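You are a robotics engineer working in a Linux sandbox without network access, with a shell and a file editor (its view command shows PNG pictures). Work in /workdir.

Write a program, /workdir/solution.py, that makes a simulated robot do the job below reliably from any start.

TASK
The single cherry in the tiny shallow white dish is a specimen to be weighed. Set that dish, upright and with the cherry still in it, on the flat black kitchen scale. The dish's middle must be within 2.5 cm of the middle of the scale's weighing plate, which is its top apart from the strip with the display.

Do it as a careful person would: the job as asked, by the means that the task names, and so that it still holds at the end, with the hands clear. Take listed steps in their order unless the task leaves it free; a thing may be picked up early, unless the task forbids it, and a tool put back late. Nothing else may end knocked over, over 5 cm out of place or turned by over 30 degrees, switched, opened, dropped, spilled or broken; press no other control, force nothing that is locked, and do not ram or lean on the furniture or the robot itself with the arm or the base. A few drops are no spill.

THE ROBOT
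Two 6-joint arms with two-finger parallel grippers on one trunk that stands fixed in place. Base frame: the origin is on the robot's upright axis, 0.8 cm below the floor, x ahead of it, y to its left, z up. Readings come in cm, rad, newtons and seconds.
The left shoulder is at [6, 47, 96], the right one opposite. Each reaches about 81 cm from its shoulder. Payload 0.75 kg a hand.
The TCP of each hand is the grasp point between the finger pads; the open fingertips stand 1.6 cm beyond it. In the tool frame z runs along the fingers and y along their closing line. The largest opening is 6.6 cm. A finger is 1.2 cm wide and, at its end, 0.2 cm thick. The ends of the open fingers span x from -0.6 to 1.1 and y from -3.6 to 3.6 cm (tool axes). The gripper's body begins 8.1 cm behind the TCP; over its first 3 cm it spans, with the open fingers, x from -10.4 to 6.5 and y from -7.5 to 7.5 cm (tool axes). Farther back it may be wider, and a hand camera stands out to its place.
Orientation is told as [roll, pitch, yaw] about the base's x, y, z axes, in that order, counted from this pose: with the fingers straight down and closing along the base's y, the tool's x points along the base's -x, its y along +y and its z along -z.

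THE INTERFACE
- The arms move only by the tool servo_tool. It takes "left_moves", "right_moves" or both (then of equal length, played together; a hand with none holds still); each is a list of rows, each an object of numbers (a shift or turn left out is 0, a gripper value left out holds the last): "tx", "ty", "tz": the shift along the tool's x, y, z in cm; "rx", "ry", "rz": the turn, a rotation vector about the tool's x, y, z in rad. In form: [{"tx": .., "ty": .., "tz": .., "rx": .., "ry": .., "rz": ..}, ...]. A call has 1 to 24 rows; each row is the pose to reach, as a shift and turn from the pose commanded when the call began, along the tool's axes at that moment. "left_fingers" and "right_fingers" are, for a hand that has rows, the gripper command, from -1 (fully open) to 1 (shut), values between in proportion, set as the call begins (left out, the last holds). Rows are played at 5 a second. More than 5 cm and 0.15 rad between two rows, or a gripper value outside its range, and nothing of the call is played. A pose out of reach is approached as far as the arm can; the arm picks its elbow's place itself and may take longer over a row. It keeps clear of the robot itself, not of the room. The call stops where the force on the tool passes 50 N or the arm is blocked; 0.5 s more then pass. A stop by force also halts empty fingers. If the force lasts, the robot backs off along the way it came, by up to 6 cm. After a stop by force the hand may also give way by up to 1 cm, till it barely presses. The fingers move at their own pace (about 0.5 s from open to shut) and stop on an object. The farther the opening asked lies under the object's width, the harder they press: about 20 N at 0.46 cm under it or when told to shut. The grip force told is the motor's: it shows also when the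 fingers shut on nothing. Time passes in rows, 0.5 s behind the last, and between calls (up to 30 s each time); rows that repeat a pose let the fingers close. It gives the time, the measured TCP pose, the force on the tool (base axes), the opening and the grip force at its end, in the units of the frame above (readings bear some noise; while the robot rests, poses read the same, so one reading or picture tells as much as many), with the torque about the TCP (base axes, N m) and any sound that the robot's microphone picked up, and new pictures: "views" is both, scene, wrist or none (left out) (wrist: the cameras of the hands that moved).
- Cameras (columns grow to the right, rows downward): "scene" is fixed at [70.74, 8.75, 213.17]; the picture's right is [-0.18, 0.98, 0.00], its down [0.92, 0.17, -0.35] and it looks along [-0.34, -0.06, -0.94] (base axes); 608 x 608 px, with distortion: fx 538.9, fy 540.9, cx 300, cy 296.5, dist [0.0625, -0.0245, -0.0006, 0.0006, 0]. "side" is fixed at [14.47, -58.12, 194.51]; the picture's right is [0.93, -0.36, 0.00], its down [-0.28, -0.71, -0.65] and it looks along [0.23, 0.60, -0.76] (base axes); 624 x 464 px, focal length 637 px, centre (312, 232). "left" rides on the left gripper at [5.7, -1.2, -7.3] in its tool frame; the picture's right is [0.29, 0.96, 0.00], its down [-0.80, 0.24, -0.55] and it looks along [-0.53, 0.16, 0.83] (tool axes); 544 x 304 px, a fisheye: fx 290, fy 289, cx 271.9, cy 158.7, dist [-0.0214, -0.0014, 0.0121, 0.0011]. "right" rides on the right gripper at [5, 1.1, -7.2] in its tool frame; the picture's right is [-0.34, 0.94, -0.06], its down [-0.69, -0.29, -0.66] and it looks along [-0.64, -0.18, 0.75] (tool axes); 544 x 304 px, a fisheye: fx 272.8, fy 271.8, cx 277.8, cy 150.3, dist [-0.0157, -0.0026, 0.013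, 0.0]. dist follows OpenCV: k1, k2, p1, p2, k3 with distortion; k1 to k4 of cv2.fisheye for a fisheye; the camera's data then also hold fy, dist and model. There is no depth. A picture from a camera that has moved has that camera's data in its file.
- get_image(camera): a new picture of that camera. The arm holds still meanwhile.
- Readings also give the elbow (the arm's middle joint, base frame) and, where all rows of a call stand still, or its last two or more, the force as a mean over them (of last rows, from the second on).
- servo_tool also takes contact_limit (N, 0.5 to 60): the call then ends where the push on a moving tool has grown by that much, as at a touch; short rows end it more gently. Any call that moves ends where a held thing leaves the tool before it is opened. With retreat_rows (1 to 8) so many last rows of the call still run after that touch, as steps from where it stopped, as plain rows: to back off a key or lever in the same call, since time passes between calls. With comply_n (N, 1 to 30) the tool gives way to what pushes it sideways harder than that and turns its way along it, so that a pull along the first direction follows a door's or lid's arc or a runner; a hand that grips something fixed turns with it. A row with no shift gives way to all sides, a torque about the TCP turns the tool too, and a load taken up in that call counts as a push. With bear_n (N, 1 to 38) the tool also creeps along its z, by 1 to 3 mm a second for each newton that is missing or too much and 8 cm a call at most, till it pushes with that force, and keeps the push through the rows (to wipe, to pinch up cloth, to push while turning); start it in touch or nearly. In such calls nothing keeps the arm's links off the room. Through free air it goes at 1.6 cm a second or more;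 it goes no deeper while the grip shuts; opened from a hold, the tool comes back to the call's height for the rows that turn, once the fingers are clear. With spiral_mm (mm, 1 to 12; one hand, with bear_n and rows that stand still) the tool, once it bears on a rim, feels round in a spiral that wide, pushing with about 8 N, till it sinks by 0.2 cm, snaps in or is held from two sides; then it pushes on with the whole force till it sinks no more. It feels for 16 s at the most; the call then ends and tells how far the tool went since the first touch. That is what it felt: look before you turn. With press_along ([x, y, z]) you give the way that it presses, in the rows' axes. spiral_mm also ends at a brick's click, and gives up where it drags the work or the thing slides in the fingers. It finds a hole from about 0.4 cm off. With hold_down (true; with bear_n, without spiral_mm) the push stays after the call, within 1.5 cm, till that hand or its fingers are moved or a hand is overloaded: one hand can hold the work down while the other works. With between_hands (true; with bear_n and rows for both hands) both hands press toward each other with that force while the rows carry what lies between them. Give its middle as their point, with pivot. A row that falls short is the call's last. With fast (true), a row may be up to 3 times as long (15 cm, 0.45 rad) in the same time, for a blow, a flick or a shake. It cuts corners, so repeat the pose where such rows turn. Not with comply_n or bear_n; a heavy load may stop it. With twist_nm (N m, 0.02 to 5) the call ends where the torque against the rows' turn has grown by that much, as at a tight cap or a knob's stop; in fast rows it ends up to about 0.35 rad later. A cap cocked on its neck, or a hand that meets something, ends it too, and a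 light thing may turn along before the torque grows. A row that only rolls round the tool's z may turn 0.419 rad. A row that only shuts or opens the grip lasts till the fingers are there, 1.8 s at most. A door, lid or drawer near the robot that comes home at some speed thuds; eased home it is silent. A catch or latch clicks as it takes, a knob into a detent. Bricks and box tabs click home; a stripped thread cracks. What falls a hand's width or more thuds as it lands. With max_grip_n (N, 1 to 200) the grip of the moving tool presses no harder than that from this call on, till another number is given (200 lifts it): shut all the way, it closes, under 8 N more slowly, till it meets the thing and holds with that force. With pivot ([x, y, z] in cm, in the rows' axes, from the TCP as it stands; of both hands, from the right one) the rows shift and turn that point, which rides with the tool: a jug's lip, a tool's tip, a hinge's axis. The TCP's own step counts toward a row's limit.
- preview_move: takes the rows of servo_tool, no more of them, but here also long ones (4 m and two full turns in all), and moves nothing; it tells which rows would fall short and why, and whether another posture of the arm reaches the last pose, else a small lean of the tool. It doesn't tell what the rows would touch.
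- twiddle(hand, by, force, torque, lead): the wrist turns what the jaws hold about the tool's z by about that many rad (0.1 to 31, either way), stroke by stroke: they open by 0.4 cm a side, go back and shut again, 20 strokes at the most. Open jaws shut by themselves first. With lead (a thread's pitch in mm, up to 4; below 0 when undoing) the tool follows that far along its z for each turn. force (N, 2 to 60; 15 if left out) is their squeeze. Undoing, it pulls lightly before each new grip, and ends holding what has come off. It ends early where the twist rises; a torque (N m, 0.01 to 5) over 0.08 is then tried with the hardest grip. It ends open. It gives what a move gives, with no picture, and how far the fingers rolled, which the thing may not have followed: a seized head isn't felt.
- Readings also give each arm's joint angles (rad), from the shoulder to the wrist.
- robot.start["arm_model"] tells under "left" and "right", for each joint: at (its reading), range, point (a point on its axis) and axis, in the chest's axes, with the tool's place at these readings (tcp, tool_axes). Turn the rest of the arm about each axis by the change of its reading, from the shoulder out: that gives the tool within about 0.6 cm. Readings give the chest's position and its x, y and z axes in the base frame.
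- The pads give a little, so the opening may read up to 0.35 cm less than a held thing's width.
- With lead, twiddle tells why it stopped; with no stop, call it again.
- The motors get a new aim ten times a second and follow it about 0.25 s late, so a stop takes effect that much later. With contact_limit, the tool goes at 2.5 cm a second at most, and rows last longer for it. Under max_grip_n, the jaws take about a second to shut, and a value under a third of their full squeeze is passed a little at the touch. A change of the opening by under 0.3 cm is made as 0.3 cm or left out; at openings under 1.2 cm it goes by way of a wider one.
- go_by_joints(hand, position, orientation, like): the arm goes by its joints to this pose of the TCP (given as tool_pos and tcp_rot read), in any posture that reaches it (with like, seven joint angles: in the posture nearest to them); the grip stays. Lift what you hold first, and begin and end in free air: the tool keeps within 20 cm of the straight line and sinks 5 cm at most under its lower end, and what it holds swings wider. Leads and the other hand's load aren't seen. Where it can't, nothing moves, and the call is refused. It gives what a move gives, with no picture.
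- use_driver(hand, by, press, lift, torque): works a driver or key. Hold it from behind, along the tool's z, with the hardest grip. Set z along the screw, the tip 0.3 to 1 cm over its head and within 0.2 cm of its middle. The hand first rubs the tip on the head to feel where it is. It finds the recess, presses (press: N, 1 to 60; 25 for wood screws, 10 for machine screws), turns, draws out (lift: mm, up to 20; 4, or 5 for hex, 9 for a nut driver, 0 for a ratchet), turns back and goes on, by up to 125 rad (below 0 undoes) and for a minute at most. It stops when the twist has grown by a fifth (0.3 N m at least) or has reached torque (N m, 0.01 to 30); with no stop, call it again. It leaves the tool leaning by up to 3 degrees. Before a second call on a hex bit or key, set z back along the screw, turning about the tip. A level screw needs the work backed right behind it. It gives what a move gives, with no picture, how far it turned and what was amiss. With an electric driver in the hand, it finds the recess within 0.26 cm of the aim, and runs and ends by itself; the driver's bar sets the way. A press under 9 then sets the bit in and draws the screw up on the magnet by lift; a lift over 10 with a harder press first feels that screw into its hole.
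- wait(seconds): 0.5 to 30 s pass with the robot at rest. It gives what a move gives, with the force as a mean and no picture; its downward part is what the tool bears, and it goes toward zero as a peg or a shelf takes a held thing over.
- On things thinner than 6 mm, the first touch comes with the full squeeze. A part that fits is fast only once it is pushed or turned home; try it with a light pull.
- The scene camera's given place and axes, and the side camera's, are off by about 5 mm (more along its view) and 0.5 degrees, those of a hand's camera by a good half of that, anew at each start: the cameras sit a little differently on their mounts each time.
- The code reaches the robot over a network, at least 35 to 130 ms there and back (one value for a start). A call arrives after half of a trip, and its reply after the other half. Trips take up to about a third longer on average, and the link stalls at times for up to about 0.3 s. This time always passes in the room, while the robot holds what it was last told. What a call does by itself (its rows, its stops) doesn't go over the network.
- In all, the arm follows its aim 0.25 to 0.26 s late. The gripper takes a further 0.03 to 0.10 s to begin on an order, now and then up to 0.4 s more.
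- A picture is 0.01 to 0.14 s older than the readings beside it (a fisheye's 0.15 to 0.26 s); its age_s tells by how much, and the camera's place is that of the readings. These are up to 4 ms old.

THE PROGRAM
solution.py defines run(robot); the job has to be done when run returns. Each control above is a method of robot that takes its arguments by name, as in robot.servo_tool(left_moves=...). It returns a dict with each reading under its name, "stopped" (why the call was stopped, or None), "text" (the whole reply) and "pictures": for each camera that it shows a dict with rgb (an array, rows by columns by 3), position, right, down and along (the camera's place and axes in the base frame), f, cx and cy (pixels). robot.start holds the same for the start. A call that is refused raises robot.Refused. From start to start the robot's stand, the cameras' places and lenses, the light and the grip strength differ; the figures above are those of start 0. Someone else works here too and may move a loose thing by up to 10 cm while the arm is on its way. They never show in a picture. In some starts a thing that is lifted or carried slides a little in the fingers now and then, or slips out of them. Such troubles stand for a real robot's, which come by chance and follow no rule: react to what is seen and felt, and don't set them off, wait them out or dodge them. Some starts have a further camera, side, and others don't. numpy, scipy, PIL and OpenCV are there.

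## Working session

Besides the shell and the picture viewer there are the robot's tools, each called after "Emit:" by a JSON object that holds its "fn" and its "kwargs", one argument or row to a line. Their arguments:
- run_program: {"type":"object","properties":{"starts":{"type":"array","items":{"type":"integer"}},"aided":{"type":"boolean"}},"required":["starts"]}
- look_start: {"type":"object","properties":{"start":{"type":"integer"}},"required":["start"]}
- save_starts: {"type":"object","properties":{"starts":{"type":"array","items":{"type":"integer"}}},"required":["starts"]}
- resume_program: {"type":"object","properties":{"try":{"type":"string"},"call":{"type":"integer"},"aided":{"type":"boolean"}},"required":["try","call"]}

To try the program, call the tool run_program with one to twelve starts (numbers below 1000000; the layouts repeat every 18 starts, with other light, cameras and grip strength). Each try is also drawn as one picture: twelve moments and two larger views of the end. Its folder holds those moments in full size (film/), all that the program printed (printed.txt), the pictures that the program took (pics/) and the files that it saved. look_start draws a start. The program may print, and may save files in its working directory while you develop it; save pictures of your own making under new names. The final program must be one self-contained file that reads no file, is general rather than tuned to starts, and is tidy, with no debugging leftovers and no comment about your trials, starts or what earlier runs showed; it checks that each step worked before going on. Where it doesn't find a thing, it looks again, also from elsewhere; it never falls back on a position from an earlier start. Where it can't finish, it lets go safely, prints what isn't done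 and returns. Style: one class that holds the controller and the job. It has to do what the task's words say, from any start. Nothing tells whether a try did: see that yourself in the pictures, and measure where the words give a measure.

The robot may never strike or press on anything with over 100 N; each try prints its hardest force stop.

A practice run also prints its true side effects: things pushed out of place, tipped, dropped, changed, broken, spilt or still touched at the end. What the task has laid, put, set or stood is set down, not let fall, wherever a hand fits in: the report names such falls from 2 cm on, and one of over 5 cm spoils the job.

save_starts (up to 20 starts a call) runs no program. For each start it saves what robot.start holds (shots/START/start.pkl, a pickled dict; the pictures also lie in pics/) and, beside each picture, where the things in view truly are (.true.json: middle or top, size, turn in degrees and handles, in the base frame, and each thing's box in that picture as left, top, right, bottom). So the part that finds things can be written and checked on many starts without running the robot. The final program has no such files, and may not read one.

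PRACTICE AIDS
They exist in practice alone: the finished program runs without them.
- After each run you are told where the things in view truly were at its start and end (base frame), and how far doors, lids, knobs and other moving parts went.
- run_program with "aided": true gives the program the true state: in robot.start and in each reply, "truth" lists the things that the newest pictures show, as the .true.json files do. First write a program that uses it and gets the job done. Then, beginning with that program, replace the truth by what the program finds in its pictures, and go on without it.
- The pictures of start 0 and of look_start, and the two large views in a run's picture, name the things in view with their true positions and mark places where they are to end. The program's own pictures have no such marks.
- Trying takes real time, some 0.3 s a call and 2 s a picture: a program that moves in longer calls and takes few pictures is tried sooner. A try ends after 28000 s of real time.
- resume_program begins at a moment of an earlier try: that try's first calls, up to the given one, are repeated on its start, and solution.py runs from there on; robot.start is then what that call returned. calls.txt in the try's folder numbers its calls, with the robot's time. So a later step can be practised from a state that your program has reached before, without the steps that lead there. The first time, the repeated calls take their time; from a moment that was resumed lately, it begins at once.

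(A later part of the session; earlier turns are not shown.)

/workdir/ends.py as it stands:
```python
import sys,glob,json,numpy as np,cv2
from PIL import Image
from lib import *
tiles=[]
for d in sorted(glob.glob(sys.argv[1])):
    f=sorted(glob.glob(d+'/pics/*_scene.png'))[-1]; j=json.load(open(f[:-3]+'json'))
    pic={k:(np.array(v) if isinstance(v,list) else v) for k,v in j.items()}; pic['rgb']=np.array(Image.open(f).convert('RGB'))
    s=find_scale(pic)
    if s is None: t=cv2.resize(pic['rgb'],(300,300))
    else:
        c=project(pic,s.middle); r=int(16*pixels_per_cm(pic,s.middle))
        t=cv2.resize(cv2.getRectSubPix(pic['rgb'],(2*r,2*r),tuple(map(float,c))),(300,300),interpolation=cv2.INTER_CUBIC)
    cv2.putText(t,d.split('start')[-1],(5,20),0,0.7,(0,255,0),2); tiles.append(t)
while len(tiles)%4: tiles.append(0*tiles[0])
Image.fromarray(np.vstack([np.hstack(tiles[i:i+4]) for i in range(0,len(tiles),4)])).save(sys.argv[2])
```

View /workdir/ends015.png

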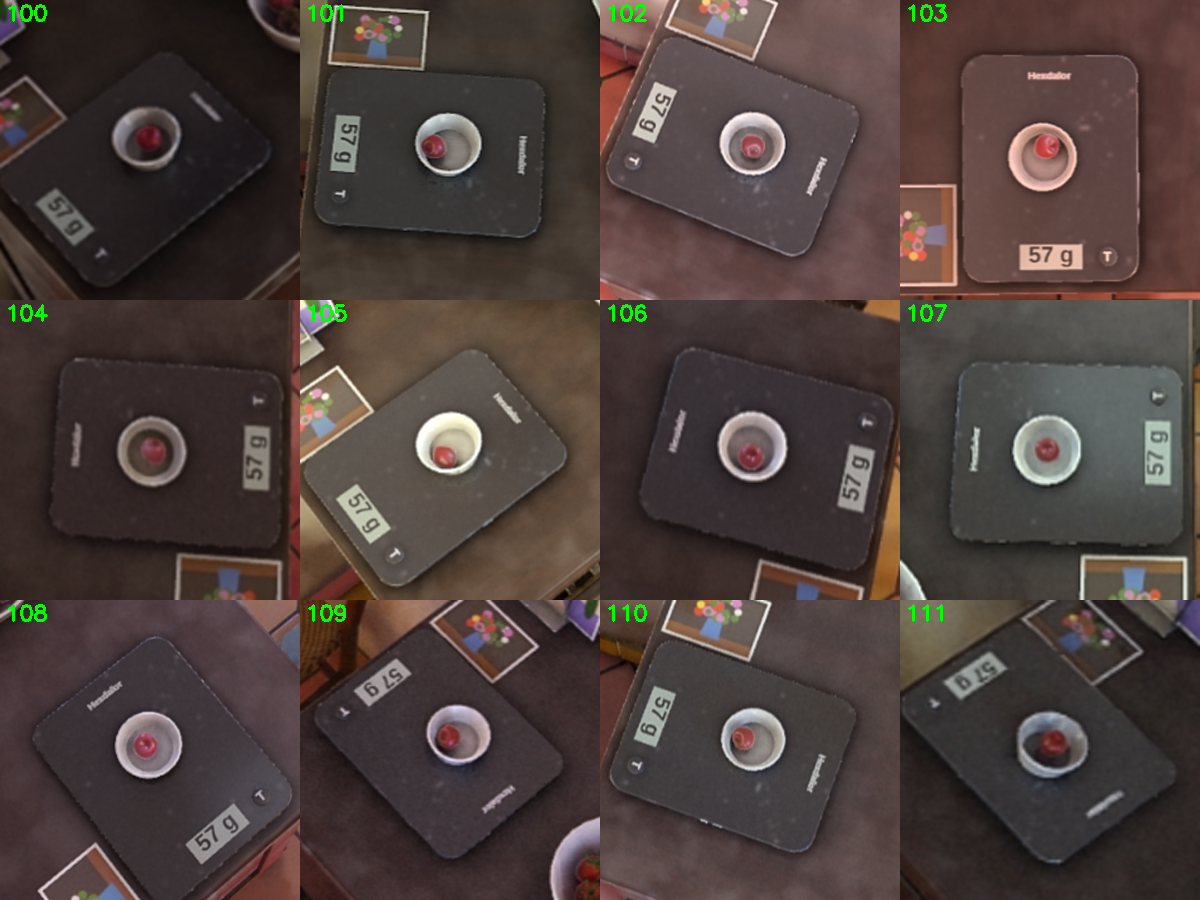

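Emit:
{"fn": "run_program", "kwargs": {
  "starts": [112,113,114,115,116,117,5003,20417,77780,123456,400021,987654]
}}

```text
start 112: the program ran to its end; ended at 57 s after 29 calls; force stops 0; side effects: none; picture: runs/016_start112/film.png
truly, at the start (base frame, cm): salt dish middle [55.9, 4.5, 104.2], turned 79.0 degrees; kitchen scale pan top [55.2, 21.1, 104.9], turned -133.0 degrees; kitchen scale tare button middle [43.6, 24.3, 105.0], slid to -0.0 (shut 0.0, open 0.2); postcard middle [58.2, 36.7, 103.1], turned -43.0 degrees; postcard middle [64.7, 42.2, 108.8], turned -43.0 degrees; kitchen scale middle [53.9, 22.4, 104.0], turned -133.0 degrees; postcard middle [65.6, 43.1, 108.8], turned -43.0 degrees; postcard middle [66.4, 44.0, 108.8], turned -43.0 degrees; postcard rack middle [65.6, 43.1, 107.0], turned -133.0 degrees; seed booklet cover middle [72.6, 47.7, 109.5], turned to 0.0 degrees (shut 0.0, open 175.0); seed booklet middle [73.0, 47.4, 109.5], turned -133.0 degrees; receipt book cover middle [74.6, 45.8, 110.1], turned to -0.0 degrees (shut 0.0, open 175.0)
truly, at the end (base frame, cm): salt dish middle [55.9, 21.5, 106.1], turned 105.0 degrees; kitchen scale pan top [55.2, 21.1, 104.9], turned -133.0 degrees; kitchen scale tare button middle [43.6, 24.3, 105.0], slid to -0.0 (shut 0.0, open 0.2); kitchen scale middle [53.9, 22.4, 104.0], turned -133.0 degrees; cherry middle [55.9, 21.4, 106.4], turned -103.0 degrees; postcard middle [58.2, 36.7, 103.1], turned -43.0 degrees
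truly, parts that move: kitchen scale tare button slides from 0 (shut) to 2 (open) mm: -0 at the start, -0 to -0 on the way, -0 at the end; seed booklet cover turns from 0 (shut) to 175 (open) degrees: 0 at the start, 0 to 0 on the way, 0 at the end; receipt book cover turns from 0 (shut) to 175 (open) degrees: -0 at the start, -0 to -0 on the way, -0 at the end
Done: the dish is 0.7 cm from the middle of the plate, with its cherry.

start 113: the program ran to its end; ended at 62 s after 30 calls; force stops 0; side effects: none; picture: runs/016_start113/film.png
truly, at the start (base frame, cm): salt dish middle [46.4, 66.0, 107.0], turned 119.0 degrees; kitchen scale pan top [34.8, 78.5, 107.7], turned -93.0 degrees; kitchen scale tare button middle [23.6, 73.2, 107.8], slid to -0.0 (shut 0.0, open 0.2); kitchen scale middle [32.9, 78.6, 106.7], turned -93.0 degrees; postcard middle [26.7, 92.5, 105.8], turned -3.0 degrees; postcard middle [28.2, 101.1, 111.7], turned -3.0 degrees; cherry middle [46.4, 66.0, 107.3], turned -93.0 degrees; postcard middle [28.2, 102.4, 111.7], turned -3.0 degrees; postcard rack middle [28.2, 102.4, 109.8], turned -93.0 degrees; postcard middle [28.3, 103.7, 111.7], turned -3.0 degrees; strawberry middle [54.9, 78.5, 108.2], turned 134.0 degrees; seed booklet cover middle [30.6, 110.7, 112.4], turned to 0.0 degrees (shut 0.0, open 175.0); seed booklet middle [31.1, 110.7, 112.4], turned -93.0 degrees; receipt book cover middle [33.4, 110.5, 113.0], turned to -0.0 degrees (shut 0.0, open 175.0); strawberry middle [56.7, 76.6, 107.8], turned -15.0 degrees; strawberry middle [56.2, 80.6, 107.7], turned 4.0 degrees
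truly, at the end (base frame, cm): salt dish middle [34.8, 78.8, 108.9], turned 137.0 degrees; kitchen scale pan top [34.8, 78.5, 107.7], turned -93.0 degrees; kitchen scale tare button middle [23.6, 73.2, 107.8], slid to -0.0 (shut 0.0, open 0.2); cherry middle [34.7, 78.7, 109.2], turned -74.0 degrees; kitchen scale middle [32.9, 78.6, 106.7], turned -93.0 degrees; strawberry middle [54.9, 78.5, 108.2], turned 134.0 degrees; strawberry middle [56.7, 76.6, 107.8], turned -15.0 degrees; postcard middle [26.7, 92.5, 105.8], turned -3.0 degrees; strawberry middle [58.9, 75.1, 108.5], turned 72.0 degrees; strawberry middle [56.2, 80.6, 107.7], turned 4.0 degrees; strawberry middle [64.4, 63.9, 109.1], turned 151.0 degrees; dessert bowl middle [58.4, 78.8, 108.9], turned 142.0 degrees; strawberry middle [58.4, 78.6, 107.7], turned 69.0 degrees; strawberry middle [64.9, 66.2, 107.8], turned -121.0 degrees; strawberry middle [60.6, 77.0, 107.9], turned 162.0 degrees; strawberry middle [65.4, 68.7, 108.6], turned -166.0 degrees
truly, parts that move: kitchen scale tare button slides from 0 (shut) to 2 (open) mm: -0 at the start, -0 to -0 on the way, -0 at the end; seed booklet cover turns from 0 (shut) to 175 (open) degrees: 0 at the start, 0 to 0 on the way, 0 at the end; receipt book cover turns from 0 (shut) to 175 (open) degrees: -0 at the start, -0 to -0 on the way, -0 at the end
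Done: the dish is 0.3 cm from the middle of the plate, with its cherry.

start 114: the program ran to its end; ended at 122 s after 57 calls; force stops 0; side effects: none; picture: runs/016_start114/film.png
truly, at the start (base frame, cm): salt dish middle [62.7, -4.6, 96.9], turned 78.0 degrees; kitchen scale pan top [62.2, 11.0, 97.6], turned -134.0 degrees; kitchen scale tare button middle [51.3, 14.1, 97.7], slid to -0.0 (shut 0.0, open 0.2); kitchen scale middle [60.9, 12.2, 96.7], turned -134.0 degrees; cherry middle [62.7, -4.6, 97.3], turned -134.0 degrees
truly, at the end (base frame, cm): salt dish middle [62.5, 10.9, 98.7], turned 70.0 degrees; kitchen scale pan top [62.2, 11.0, 97.6], turned -134.0 degrees; kitchen scale tare button middle [51.3, 14.1, 97.7], slid to -0.0 (shut 0.0, open 0.2)
truly, parts that move: kitchen scale tare button slides from 0 (shut) to 2 (open) mm: -0 at the start, -0 to -0 on the way, -0 at the end; sideboard cutlery drawer slides from 0 (shut) to 289 (open) mm: 0 at the start, 0 to 0 on the way, 0 at the end
Done: the dish is 0.3 cm from the middle of the plate, with its cherry.

start 115: the program ran to its end; ended at 63 s after 32 calls; force stops 0; side effects: none; picture: runs/016_start115/film.png
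truly, at the start (base frame, cm): salt dish middle [37.9, -13.5, 95.7], turned 26.0 degrees; kitchen scale pan top [49.9, -3.6, 96.3], turned 174.0 degrees; cherry middle [37.9, -13.5, 96.0], turned 174.0 degrees; strawberry middle [35.1, -29.7, 97.6], turned 58.0 degrees; kitchen scale tare button middle [45.7, 6.8, 96.4], slid to -0.0 (shut 0.0, open 0.2); strawberry middle [37.2, -30.3, 96.5], turned 145.0 degrees; strawberry middle [34.5, -32.0, 96.5], turned 7.0 degrees; dessert bowl middle [36.8, -32.7, 97.4], turned 117.0 degrees; strawberry middle [39.4, -30.9, 97.2], turned 100.0 degrees; strawberry middle [37.0, -32.7, 97.1], turned 96.0 degrees; strawberry middle [34.2, -34.4, 97.5], turned 7.0 degrees; strawberry middle [46.9, -22.8, 96.9], turned 76.0 degrees; strawberry middle [46.4, -25.2, 96.4], turned -74.0 degrees; strawberry middle [39.1, -33.2, 96.4], turned -83.0 degrees; strawberry middle [36.4, -35.0, 96.4], turned -83.0 degrees; strawberry middle [46.3, -27.5, 97.2], turned 14.0 degrees
truly, at the end (base frame, cm): salt dish middle [50.6, -3.7, 97.4], turned 42.0 degrees; kitchen scale pan top [49.9, -3.6, 96.3], turned 174.0 degrees; strawberry middle [35.1, -29.7, 97.6], turned 58.0 degrees; strawberry middle [34.2, -34.4, 97.5], turned 7.0 degrees; strawberry middle [34.5, -32.0, 96.5], turned 7.0 degrees; dessert bowl middle [36.8, -32.7, 97.4], turned 117.0 degrees; strawberry middle [37.0, -32.7, 97.1], turned 96.0 degrees; strawberry middle [37.2, -30.3, 96.5], turned 145.0 degrees; strawberry middle [36.4, -35.0, 96.4], turned -83.0 degrees; strawberry middle [38.5, -35.2, 97.3], turned -129.0 degrees; strawberry middle [39.4, -30.9, 97.2], turned 100.0 degrees; strawberry middle [39.1, -33.2, 96.4], turned -83.0 degrees; half baguette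 middle [46.9, -45.9, 107.2]; strawberry middle [46.3, -27.5, 97.2], turned 14.0 degrees; strawberry middle [46.4, -25.2, 96.4], turned -74.0 degrees; strawberry middle [46.9, -22.8, 96.9], turned 76.0 degrees
truly, parts that move: kitchen scale tare button slides from 0 (shut) to 2 (open) mm: -0 at the start, -0 to -0 on the way, -0 at the end
Done: the dish is 0.6 cm from the middle of the plate, with its cherry.

start 116: the program ran to its end; ended at 60 s after 31 calls; force stops 0; side effects: none; picture: runs/016_start116/film.png
truly, at the start (base frame, cm): salt dish middle [43.2, 4.5, 108.1], turned 27.0 degrees; kitchen scale pan top [56.4, 15.9, 108.8], turned 175.0 degrees; postcard middle [41.3, -62.6, 106.9], turned -115.0 degrees; russet apple middle [51.3, -37.1, 110.4], turned 156.0 degrees; half baguette middle [55.8, -39.3, 120.9]; glass fruit bowl middle [55.8, -37.5, 112.8], turned 54.0 degrees; russet apple middle [57.6, -41.3, 110.5], turned 85.0 degrees; half baguette middle [54.1, -31.7, 121.2]; kitchen scale tare button middle [51.5, 27.5, 108.9], slid to -0.0 (shut 0.0, open 0.2); half baguette middle [56.0, -35.5, 125.9]; strawberry middle [39.6, -19.1, 110.1], turned 8.0 degrees; strawberry middle [42.0, -19.6, 108.9], turned -82.0 degrees; strawberry middle [44.4, -19.8, 109.8], turned -128.0 degrees; russet apple middle [58.3, -33.8, 110.6], turned -148.0 degrees; meringue middle [41.1, -75.9, 109.0], turned 47.0 degrees; sideboard linen drawer middle [42.7, -62.6, 90.1], slid to 5.31 (shut 0.0, open 32.1)
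truly, at the end (base frame, cm): salt dish middle [56.8, 15.8, 110.0], turned 27.0 degrees; kitchen scale pan top [56.4, 15.9, 108.8], turned 175.0 degrees; postcard middle [41.3, -62.6, 106.9], turned -115.0 degrees; russet apple middle [51.3, -37.1, 110.4], turned 156.0 degrees; half baguette middle [55.8, -39.3, 120.9]; half baguette middle [54.1, -31.7, 121.2]; glass fruit bowl middle [55.8, -37.5, 112.8], turned 54.0 degrees; half baguette middle [56.0, -35.5, 125.9]; russet apple middle [57.6, -41.3, 110.5], turned 85.0 degrees; kitchen scale tare button middle [51.5, 27.5, 108.9], slid to -0.0 (shut 0.0, open 0.2); strawberry middle [39.6, -19.1, 110.1], turned 8.0 degrees; strawberry middle [42.0, -19.6, 108.9], turned -82.0 degrees; strawberry middle [44.4, -19.8, 109.8], turned -128.0 degrees; meringue middle [41.1, -75.9, 109.0], turned 47.0 degrees; russet apple middle [58.3, -33.8, 110.6], turned -148.0 degrees; strawberry middle [39.9, -16.4, 109.0], turned 9.0 degrees
truly, parts that move: kitchen scale tare button slides from 0 (shut) to 2 (open) mm: -0 at the start, -0 to -0 on the way, -0 at the end; sideboard linen drawer slides from 0 (shut) to 321 (open) mm: 53.1 at the start, 53.1 to 53.1 on the way, 53.1 at the end
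Done: the dish is 0.3 cm from the middle of the plate, with its cherry.

start 117: the program ran to its end; ended at 57 s after 31 calls; force stops 0; side effects: none; picture: runs/016_start117/film.png
truly, at the start (base frame, cm): salt dish middle [52.8, 45.7, 94.1], turned 123.0 degrees; kitchen scale pan top [41.8, 56.1, 94.7], turned -89.0 degrees; kitchen scale tare button middle [32.3, 50.8, 94.8], slid to -0.0 (shut 0.0, open 0.2); kitchen scale middle [40.1, 56.1, 93.9], turned -89.0 degrees; cherry middle [52.8, 45.7, 94.4], turned -89.0 degrees; postcard middle [33.9, 68.0, 93.1], turned 1.0 degrees; strawberry middle [60.4, 57.3, 95.2], turned 140.0 degrees; strawberry middle [62.2, 55.8, 94.8], turned -10.0 degrees; postcard middle [34.7, 75.7, 98.3], turned 1.0 degrees; strawberry middle [64.2, 54.7, 95.5], turned 78.0 degrees; fork middle [38.0, 50.7, 74.5], turned 91.0 degrees; strawberry middle [61.4, 59.3, 94.7], turned 9.0 degrees; postcard middle [34.7, 76.8, 98.3], turned 1.0 degrees; dessert bowl middle [63.5, 57.9, 95.8], turned 147.0 degrees; fork middle [41.3, 50.7, 74.5], turned 91.0 degrees; strawberry middle [63.5, 57.7, 94.7], turned 75.0 degrees
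truly, at the end (base frame, cm): salt dish middle [42.0, 56.2, 95.8], turned 126.0 degrees; kitchen scale pan top [41.8, 56.1, 94.7], turned -89.0 degrees; kitchen scale tare button middle [32.3, 50.8, 94.8], slid to -0.0 (shut 0.0, open 0.2); cherry middle [41.0, 55.7, 96.1], turned -66.0 degrees; kitchen scale middle [40.1, 56.1, 93.9], turned -89.0 degrees; postcard middle [33.9, 68.0, 93.1], turned 1.0 degrees; postcard middle [34.7, 75.7, 98.3], turned 1.0 degrees; postcard middle [34.7, 76.8, 98.3], turned 1.0 degrees; postcard middle [34.6, 77.9, 98.3], turned 1.0 degrees; postcard rack middle [34.7, 76.8, 96.6], turned -89.0 degrees; strawberry middle [60.4, 57.3, 95.2], turned 140.0 degrees
truly, parts that move: kitchen scale tare button slides from 0 (shut) to 2 (open) mm: -0 at the start, -0 to -0 on the way, -0 at the end; sideboard cutlery drawer slides from 0 (shut) to 278 (open) mm: 26 at the start, 26 to 26 on the way, 26 at the end
Done: the dish is 0.2 cm from the middle of the plate, with its cherry.

start 5003: the program ran to its end; ended at 59 s after 30 calls; force stops 0; side effects: none; picture: runs/016_start5003/film.png
truly, at the start (base frame, cm): salt dish middle [41.4, -17.0, 108.3], turned 36.0 degrees; kitchen scale pan top [52.9, -3.8, 109.0], turned -176.0 degrees; strawberry middle [41.8, -42.0, 110.3], turned 2.0 degrees; strawberry middle [42.3, -39.3, 109.2], turned 3.0 degrees; strawberry middle [44.1, -42.8, 109.0], turned -88.0 degrees; dessert bowl middle [44.8, -40.2, 110.2], turned 112.0 degrees; strawberry middle [45.0, -40.3, 109.8], turned 91.0 degrees; strawberry middle [43.2, -36.8, 110.4], turned 53.0 degrees; strawberry middle [46.5, -43.3, 110.0], turned -134.0 degrees; strawberry middle [45.5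, -37.6, 109.1], turned 141.0 degrees; strawberry middle [47.4, -41.0, 109.0], turned -88.0 degrees; strawberry middle [47.9, -38.5, 109.9], turned 96.0 degrees; russet apple middle [55.5, -57.2, 110.5], turned 164.0 degrees; half baguette middle [57.4, -51.4, 121.4]; strawberry middle [50.9, -28.7, 109.9], turned 13.0 degrees; strawberry middle [53.5, -29.3, 109.2], turned 103.0 degrees
truly, at the end (base frame, cm): salt dish middle [52.9, -3.7, 110.2], turned 49.0 degrees; kitchen scale pan top [52.9, -3.8, 109.0], turned -176.0 degrees; strawberry middle [43.2, -36.8, 110.4], turned 53.0 degrees; strawberry middle [42.3, -39.3, 109.2], turned 3.0 degrees; strawberry middle [41.8, -42.0, 110.3], turned 2.0 degrees; dessert bowl middle [44.8, -40.2, 110.2], turned 112.0 degrees; strawberry middle [45.5, -37.6, 109.1], turned 141.0 degrees; strawberry middle [45.0, -40.3, 109.8], turned 91.0 degrees; strawberry middle [44.1, -42.8, 109.0], turned -88.0 degrees; strawberry middle [47.9, -38.5, 109.9], turned 96.0 degrees; strawberry middle [46.5, -43.3, 110.0], turned -134.0 degrees; strawberry middle [47.4, -41.0, 109.0], turned -88.0 degrees; strawberry middle [50.9, -28.7, 109.9], turned 13.0 degrees; strawberry middle [51.1, -26.0, 109.1], turned -74.0 degrees; strawberry middle [51.8, -23.4, 109.6], turned 75.0 degrees; strawberry middle [53.5, -29.3, 109.2], turned 103.0 degrees
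truly, parts that move: sideboard cutlery drawer slides from 0 (shut) to 323 (open) mm: 52.9 at the start, 52.9 to 52.9 on the way, 52.9 at the end; kitchen scale tare button slides from 0 (shut) to 2 (open) mm: -0 at the start, -0 to -0 on the way, -0 at the end
Done: the dish is 0.0 cm from the middle of the plate, with its cherry.

start 20417: the program ran to its end; ended at 62 s after 33 calls; force stops 0; side effects: none; picture: runs/016_start20417/film.png
truly, at the start (base frame, cm): salt dish middle [46.4, 66.0, 107.0], turned 119.0 degrees; kitchen scale pan top [34.8, 78.5, 107.7], turned -93.0 degrees; kitchen scale tare button middle [23.6, 73.2, 107.8], slid to -0.0 (shut 0.0, open 0.2); kitchen scale middle [32.9, 78.6, 106.7], turned -93.0 degrees; postcard middle [26.7, 92.5, 105.8], turned -3.0 degrees; postcard middle [28.2, 101.1, 111.7], turned -3.0 degrees; cherry middle [46.4, 66.0, 107.3], turned -93.0 degrees; postcard middle [28.2, 102.4, 111.7], turned -3.0 degrees; postcard rack middle [28.2, 102.4, 109.8], turned -93.0 degrees; postcard middle [28.3, 103.7, 111.7], turned -3.0 degrees; strawberry middle [54.9, 78.5, 108.2], turned 134.0 degrees; seed booklet cover middle [30.6, 110.7, 112.4], turned to 0.0 degrees (shut 0.0, open 175.0); seed booklet middle [31.1, 110.7, 112.4], turned -93.0 degrees; receipt book cover middle [33.4, 110.5, 113.0], turned to -0.0 degrees (shut 0.0, open 175.0); strawberry middle [56.7, 76.6, 107.8], turned -15.0 degrees; strawberry middle [56.2, 80.6, 107.7], turned 4.0 degrees
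truly, at the end (base frame, cm): salt dish middle [35.1, 79.0, 108.9], turned 140.0 degrees; kitchen scale pan top [34.8, 78.5, 107.7], turned -93.0 degrees; kitchen scale tare button middle [23.6, 73.2, 107.8], slid to -0.0 (shut 0.0, open 0.2); kitchen scale middle [32.9, 78.6, 106.7], turned -93.0 degrees; cherry middle [34.9, 79.3, 109.2], turned -73.0 degrees; strawberry middle [54.9, 78.5, 108.2], turned 134.0 degrees; postcard middle [26.7, 92.5, 105.8], turned -3.0 degrees; strawberry middle [56.7, 76.6, 107.8], turned -15.0 degrees; strawberry middle [58.9, 75.1, 108.5], turned 72.0 degrees; strawberry middle [56.2, 80.6, 107.7], turned 4.0 degrees; strawberry middle [64.4, 63.9, 109.1], turned 151.0 degrees; dessert bowl middle [58.4, 78.8, 108.9], turned 142.0 degrees; strawberry middle [58.4, 78.6, 107.7], turned 69.0 degrees; strawberry middle [64.9, 66.2, 107.8], turned -121.0 degrees; strawberry middle [60.6, 77.0, 107.9], turned 162.0 degrees; strawberry middle [58.1, 82.6, 108.5], turned -150.0 degrees
truly, parts that move: kitchen scale tare button slides from 0 (shut) to 2 (open) mm: -0 at the start, -0 to -0 on the way, -0 at the end; seed booklet cover turns from 0 (shut) to 175 (open) degrees: 0 at the start, 0 to 0 on the way, 0 at the end; receipt book cover turns from 0 (shut) to 175 (open) degrees: -0 at the start, -0 to -0 on the way, -0 at the end
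Done: the dish is 0.4 cm from the middle of the plate, with its cherry.

start 77780: the program ran to its end; ended at 57 s after 30 calls; force stops 0; side effects: none; picture: runs/016_start77780/film.png
truly, at the start (base frame, cm): salt dish middle [53.3, 2.5, 103.5], turned 78.0 degrees; kitchen scale pan top [52.8, 19.3, 104.1], turned -134.0 degrees; kitchen scale tare button middle [41.2, 22.6, 104.3], slid to -0.0 (shut 0.0, open 0.2); postcard middle [55.9, 34.9, 102.3], turned -44.0 degrees; postcard middle [62.6, 40.4, 108.1], turned -44.0 degrees; postcard middle [63.4, 41.2, 108.1], turned -44.0 degrees; postcard middle [64.3, 42.1, 108.1], turned -44.0 degrees; postcard rack middle [63.5, 41.3, 106.3], turned -134.0 degrees; kitchen scale middle [51.5, 20.6, 103.2], turned -134.0 degrees; memo pencil middle [65.9, 57.9, 128.4], turned -162.0 degrees; seed booklet cover middle [70.5, 45.8, 108.8], turned to 0.0 degrees (shut 0.0, open 175.0); seed booklet middle [71.0, 45.5, 108.8], turned -134.0 degrees; receipt book cover middle [72.5, 43.9, 109.4], turned to -0.0 degrees (shut 0.0, open 175.0); receipt book middle [72.9, 43.6, 109.5], turned -134.0 degrees
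truly, at the end (base frame, cm): salt dish middle [53.2, 19.5, 105.3], turned 122.0 degrees; kitchen scale pan top [52.8, 19.3, 104.1], turned -134.0 degrees; kitchen scale tare button middle [41.2, 22.6, 104.3], slid to -0.0 (shut 0.0, open 0.2); kitchen scale middle [51.5, 20.6, 103.2], turned -134.0 degrees; cherry middle [52.8, 18.9, 105.7], turned -83.0 degrees; postcard middle [55.9, 34.9, 102.3], turned -44.0 degrees; postcard middle [62.6, 40.4, 108.1], turned -44.0 degrees
truly, parts that move: kitchen scale tare button slides from 0 (shut) to 2 (open) mm: -0 at the start, -0 to -0 on the way, -0 at the end; seed booklet cover turns from 0 (shut) to 175 (open) degrees: 0 at the start, 0 to 0 on the way, 0 at the end; receipt book cover turns from 0 (shut) to 175 (open) degrees: -0 at the start, -0 to -0 on the way, -0 at the end; sideboard cutlery drawer slides from 0 (shut) to 310 (open) mm: 0 at the start, 0 to 0 on the way, 0 at the end
Done: the dish is 0.4 cm from the middle of the plate, with its cherry.

start 123456: the program ran to its end; ended at 58 s after 29 calls; force stops 0; side effects: none; picture: runs/016_start123456/film.png
truly, at the start (base frame, cm): salt dish middle [52.0, 0.5, 105.8], turned 77.0 degrees; kitchen scale pan top [51.8, 17.5, 106.5], turned -135.0 degrees; kitchen scale tare button middle [40.1, 21.1, 106.6], slid to -0.0 (shut 0.0, open 0.2); postcard middle [55.3, 33.2, 104.6], turned -45.0 degrees; postcard middle [62.1, 38.6, 110.5], turned -45.0 degrees; postcard middle [63.0, 39.5, 110.5], turned -45.0 degrees; postcard middle [63.9, 40.4, 110.5], turned -45.0 degrees; postcard rack middle [63.0, 39.5, 108.6], turned -135.0 degrees; kitchen scale middle [50.5, 18.8, 105.5], turned -135.0 degrees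; memo pencil middle [65.8, 56.3, 131.0], turned -135.0 degrees; seed booklet cover middle [70.3, 44.0, 111.2], turned to 0.0 degrees (shut 0.0, open 175.0); seed booklet middle [70.7, 43.6, 111.2], turned -135.0 degrees; receipt book cover middle [72.3, 42.0, 111.8], turned to -0.0 degrees (shut 0.0, open 175.0); receipt book middle [72.7, 41.7, 111.9], turned -135.0 degrees; stamp book cover middle [74.1, 40.1, 112.5], turned to 0.0 degrees (shut 0.0, open 175.0)
truly, at the end (base frame, cm): salt dish middle [52.2, 17.8, 107.7], turned 99.0 degrees; kitchen scale pan top [51.8, 17.5, 106.5], turned -135.0 degrees; kitchen scale tare button middle [40.1, 21.1, 106.6], slid to -0.0 (shut 0.0, open 0.2); cherry middle [51.0, 18.8, 108.0], turned -107.0 degrees; kitchen scale middle [50.5, 18.8, 105.5], turned -135.0 degrees; postcard middle [55.3, 33.2, 104.6], turned -45.0 degrees; postcard middle [62.1, 38.6, 110.5], turned -45.0 degrees; postcard middle [63.0, 39.5, 110.5], turned -45.0 degrees
truly, parts that move: kitchen scale tare button slides from 0 (shut) to 2 (open) mm: -0 at the start, -0 to -0 on the way, -0 at the end; seed booklet cover turns from 0 (shut) to 175 (open) degrees: 0 at the start, 0 to 0 on the way, 0 at the end; receipt book cover turns from 0 (shut) to 175 (open) degrees: -0 at the start, -0 to -0 on the way, -0 at the end; stamp book cover turns from 0 (shut) to 175 (open) degrees: 0 at the start, 0 to 0 on the way, 0 at the end; sideboard cutlery drawer slides from 0 (shut) to 313 (open) mm: 0 at the start, 0 to 0 on the way, 0 at the end
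Done: the dish is 0.4 cm from the middle of the plate, with its cherry.

start 400021: the program ran to its end; ended at 62 s after 30 calls; force stops 0; side effects: none; picture: runs/016_start400021/film.png
truly, at the start (base frame, cm): salt dish middle [37.9, -13.5, 95.7], turned 26.0 degrees; kitchen scale pan top [49.9, -3.6, 96.3], turned 174.0 degrees; cherry middle [37.9, -13.5, 96.0], turned 174.0 degrees; strawberry middle [35.1, -29.7, 97.6], turned 58.0 degrees; strawberry middle [37.2, -30.3, 96.5], turned 145.0 degrees; strawberry middle [34.5, -32.0, 96.5], turned 7.0 degrees; strawberry middle [39.4, -30.9, 97.2], turned 100.0 degrees; dessert bowl middle [36.8, -32.7, 97.4], turned 117.0 degrees; strawberry middle [37.0, -32.7, 97.1], turned 96.0 degrees; strawberry middle [34.2, -34.4, 97.5], turned 7.0 degrees; strawberry middle [46.9, -22.8, 96.9], turned 76.0 degrees; strawberry middle [46.4, -25.2, 96.4], turned -74.0 degrees; strawberry middle [46.3, -27.5, 97.2], turned 14.0 degrees; strawberry middle [39.1, -33.2, 96.4], turned -83.0 degrees; strawberry middle [36.4, -35.0, 96.4], turned -83.0 degrees; strawberry middle [38.5, -35.2, 97.3], turned -129.0 degrees
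truly, at the end (base frame, cm): salt dish middle [50.0, -3.5, 97.4], turned 31.0 degrees; kitchen scale pan top [49.9, -3.6, 96.3], turned 174.0 degrees; strawberry middle [35.1, -29.7, 97.6], turned 58.0 degrees; strawberry middle [34.2, -34.4, 97.5], turned 7.0 degrees; strawberry middle [34.5, -32.0, 96.5], turned 7.0 degrees; dessert bowl middle [36.8, -32.7, 97.4], turned 117.0 degrees; strawberry middle [37.0, -32.7, 97.1], turned 96.0 degrees; strawberry middle [37.2, -30.3, 96.5], turned 145.0 degrees; strawberry middle [36.4, -35.0, 96.4], turned -83.0 degrees; strawberry middle [38.5, -35.2, 97.3], turned -129.0 degrees; strawberry middle [39.4, -30.9, 97.2], turned 100.0 degrees; strawberry middle [39.1, -33.2, 96.4], turned -83.0 degrees; half baguette middle [47.0, -45.9, 107.2]; strawberry middle [46.3, -27.5, 97.2], turned 14.0 degrees; strawberry middle [46.4, -25.2, 96.4], turned -74.0 degrees; half baguette middle [48.5, -49.3, 111.3]
truly, parts that move: kitchen scale tare button slides from 0 (shut) to 2 (open) mm: -0 at the start, -0 to -0 on the way, -0 at the end
Done: the dish is 0.1 cm from the middle of the plate, with its cherry.

start 987654: the program ran to its end; ended at 100 s after 48 calls; force stops 0; side effects: none; picture: runs/016_start987654/film.png
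truly, at the start (base frame, cm): salt dish middle [52.0, 0.5, 105.8], turned 77.0 degrees; kitchen scale pan top [51.8, 17.5, 106.5], turned -135.0 degrees; kitchen scale tare button middle [40.1, 21.1, 106.6], slid to -0.0 (shut 0.0, open 0.2); postcard middle [55.3, 33.2, 104.6], turned -45.0 degrees; postcard middle [62.1, 38.6, 110.5], turned -45.0 degrees; postcard middle [63.0, 39.5, 110.5], turned -45.0 degrees; postcard middle [63.9, 40.4, 110.5], turned -45.0 degrees; postcard rack middle [63.0, 39.5, 108.6], turned -135.0 degrees; kitchen scale middle [50.5, 18.8, 105.5], turned -135.0 degrees; seed booklet cover middle [70.3, 44.0, 111.2], turned to 0.0 degrees (shut 0.0, open 175.0); seed booklet middle [70.7, 43.6, 111.2], turned -135.0 degrees; receipt book cover middle [72.3, 42.0, 111.8], turned to -0.0 degrees (shut 0.0, open 175.0); receipt book middle [72.7, 41.7, 111.9], turned -135.0 degrees; stamp book cover middle [74.1, 40.1, 112.5], turned to 0.0 degrees (shut 0.0, open 175.0)
truly, at the end (base frame, cm): salt dish middle [52.0, 17.8, 107.7], turned 93.0 degrees; kitchen scale pan top [51.8, 17.5, 106.5], turned -135.0 degrees; kitchen scale tare button middle [40.1, 21.1, 106.6], slid to -0.0 (shut 0.0, open 0.2); cherry middle [50.7, 18.6, 108.0], turned -2.0 degrees; kitchen scale middle [50.5, 18.8, 105.5], turned -135.0 degrees; postcard middle [55.3, 33.2, 104.6], turned -45.0 degrees; postcard middle [62.1, 38.6, 110.5], turned -45.0 degrees; postcard middle [63.0, 39.5, 110.5], turned -45.0 degrees; postcard middle [63.9, 40.4, 110.5], turned -45.0 degrees; postcard rack middle [63.0, 39.5, 108.6], turned -135.0 degrees
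truly, parts that move: kitchen scale tare button slides from 0 (shut) to 2 (open) mm: -0 at the start, -0 to -0 on the way, -0 at the end; seed booklet cover turns from 0 (shut) to 175 (open) degrees: 0 at the start, 0 to 0 on the way, 0 at the end; receipt book cover turns from 0 (shut) to 175 (open) degrees: -0 at the start, -0 to -0 on the way, -0 at the end; stamp book cover turns from 0 (shut) to 175 (open) degrees: 0 at the start, 0 to 0 on the way, 0 at the end; sideboard cutlery drawer slides from 0 (shut) to 313 (open) mm: 0 at the start, 0 to 0 on the way, 0 at the end
Trouble in transfer: the arm was stopped (stopped in row 7 (left hand): the held thing left the tool; the commanded pose is now the measured one).
Done: the dish is 0.3 cm from the middle of the plate, with its cherry.
```

```bash
cd /workdir && python3 ends.py 'runs/016_*' ends016.png; cat runs/016_start987654/calls.txt | tr '\n' ';'; ls runs/016_start987654/pics/*.png | xargs -n1 basename | tr '\n' ' '; for d in runs/015_* runs/016_*; do [ -f $d/pics/000_side.png ] || echo noside $d; done
```

```text
1 0.1 s get_image;2 13.2 s servo_tool;3 14.8 s servo_tool;4 18.0 s servo_tool;5 21.5 s servo_tool;6 21.6 s get_image;7 22.8 s get_image;8 24.1 s get_image;9 26.9 s servo_tool;10 27.0 s get_image;11 29.4 s servo_tool;12 29.4 s get_image;13 33.2 s servo_tool;14 33.2 s get_image;15 36.7 s servo_tool;16 38.1 s servo_tool;17 40.1 s servo_tool;18 41.6 s servo_tool;19 43.6 s servo_tool;20 47.4 s servo_tool;21 47.4 s get_image;22 62.0 s servo_tool;23 62.0 s get_image;24 63.2 s get_image;25 64.5 s get_image;26 67.5 s servo_tool;27 67.5 s get_image;28 69.9 s servo_tool;29 70.0 s get_image;30 73.8 s servo_tool;31 73.9 s get_image;32 76.6 s servo_tool;33 76.7 s get_image;34 81.2 s servo_tool;35 81.2 s get_image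;36 82.0 s get_image;37 84.8 s servo_tool;38 84.8 s get_image;39 86.7 s servo_tool;40 88.0 s servo_tool;41 89.2 s servo_tool;42 90.3 s servo_tool;43 91.5 s servo_tool;44 92.9 s servo_tool;45 94.8 s servo_tool;46 96.9 s servo_tool;47 99.6 s servo_tool;48 99.7 s get_image;000_left.png 000_right.png 000_scene.png 000_side.png 001_scene.png 008_scene.png 009_left.png 010_left.png 013_left.png 015_left.png 018_left.png 027_scene.png 030_scene.png 031_left.png 032_left.png 035_left.png 037_left.png 040_left.png 042_left.png 045_left.png 046_scene.png 048_left.png 060_scene.png 
```

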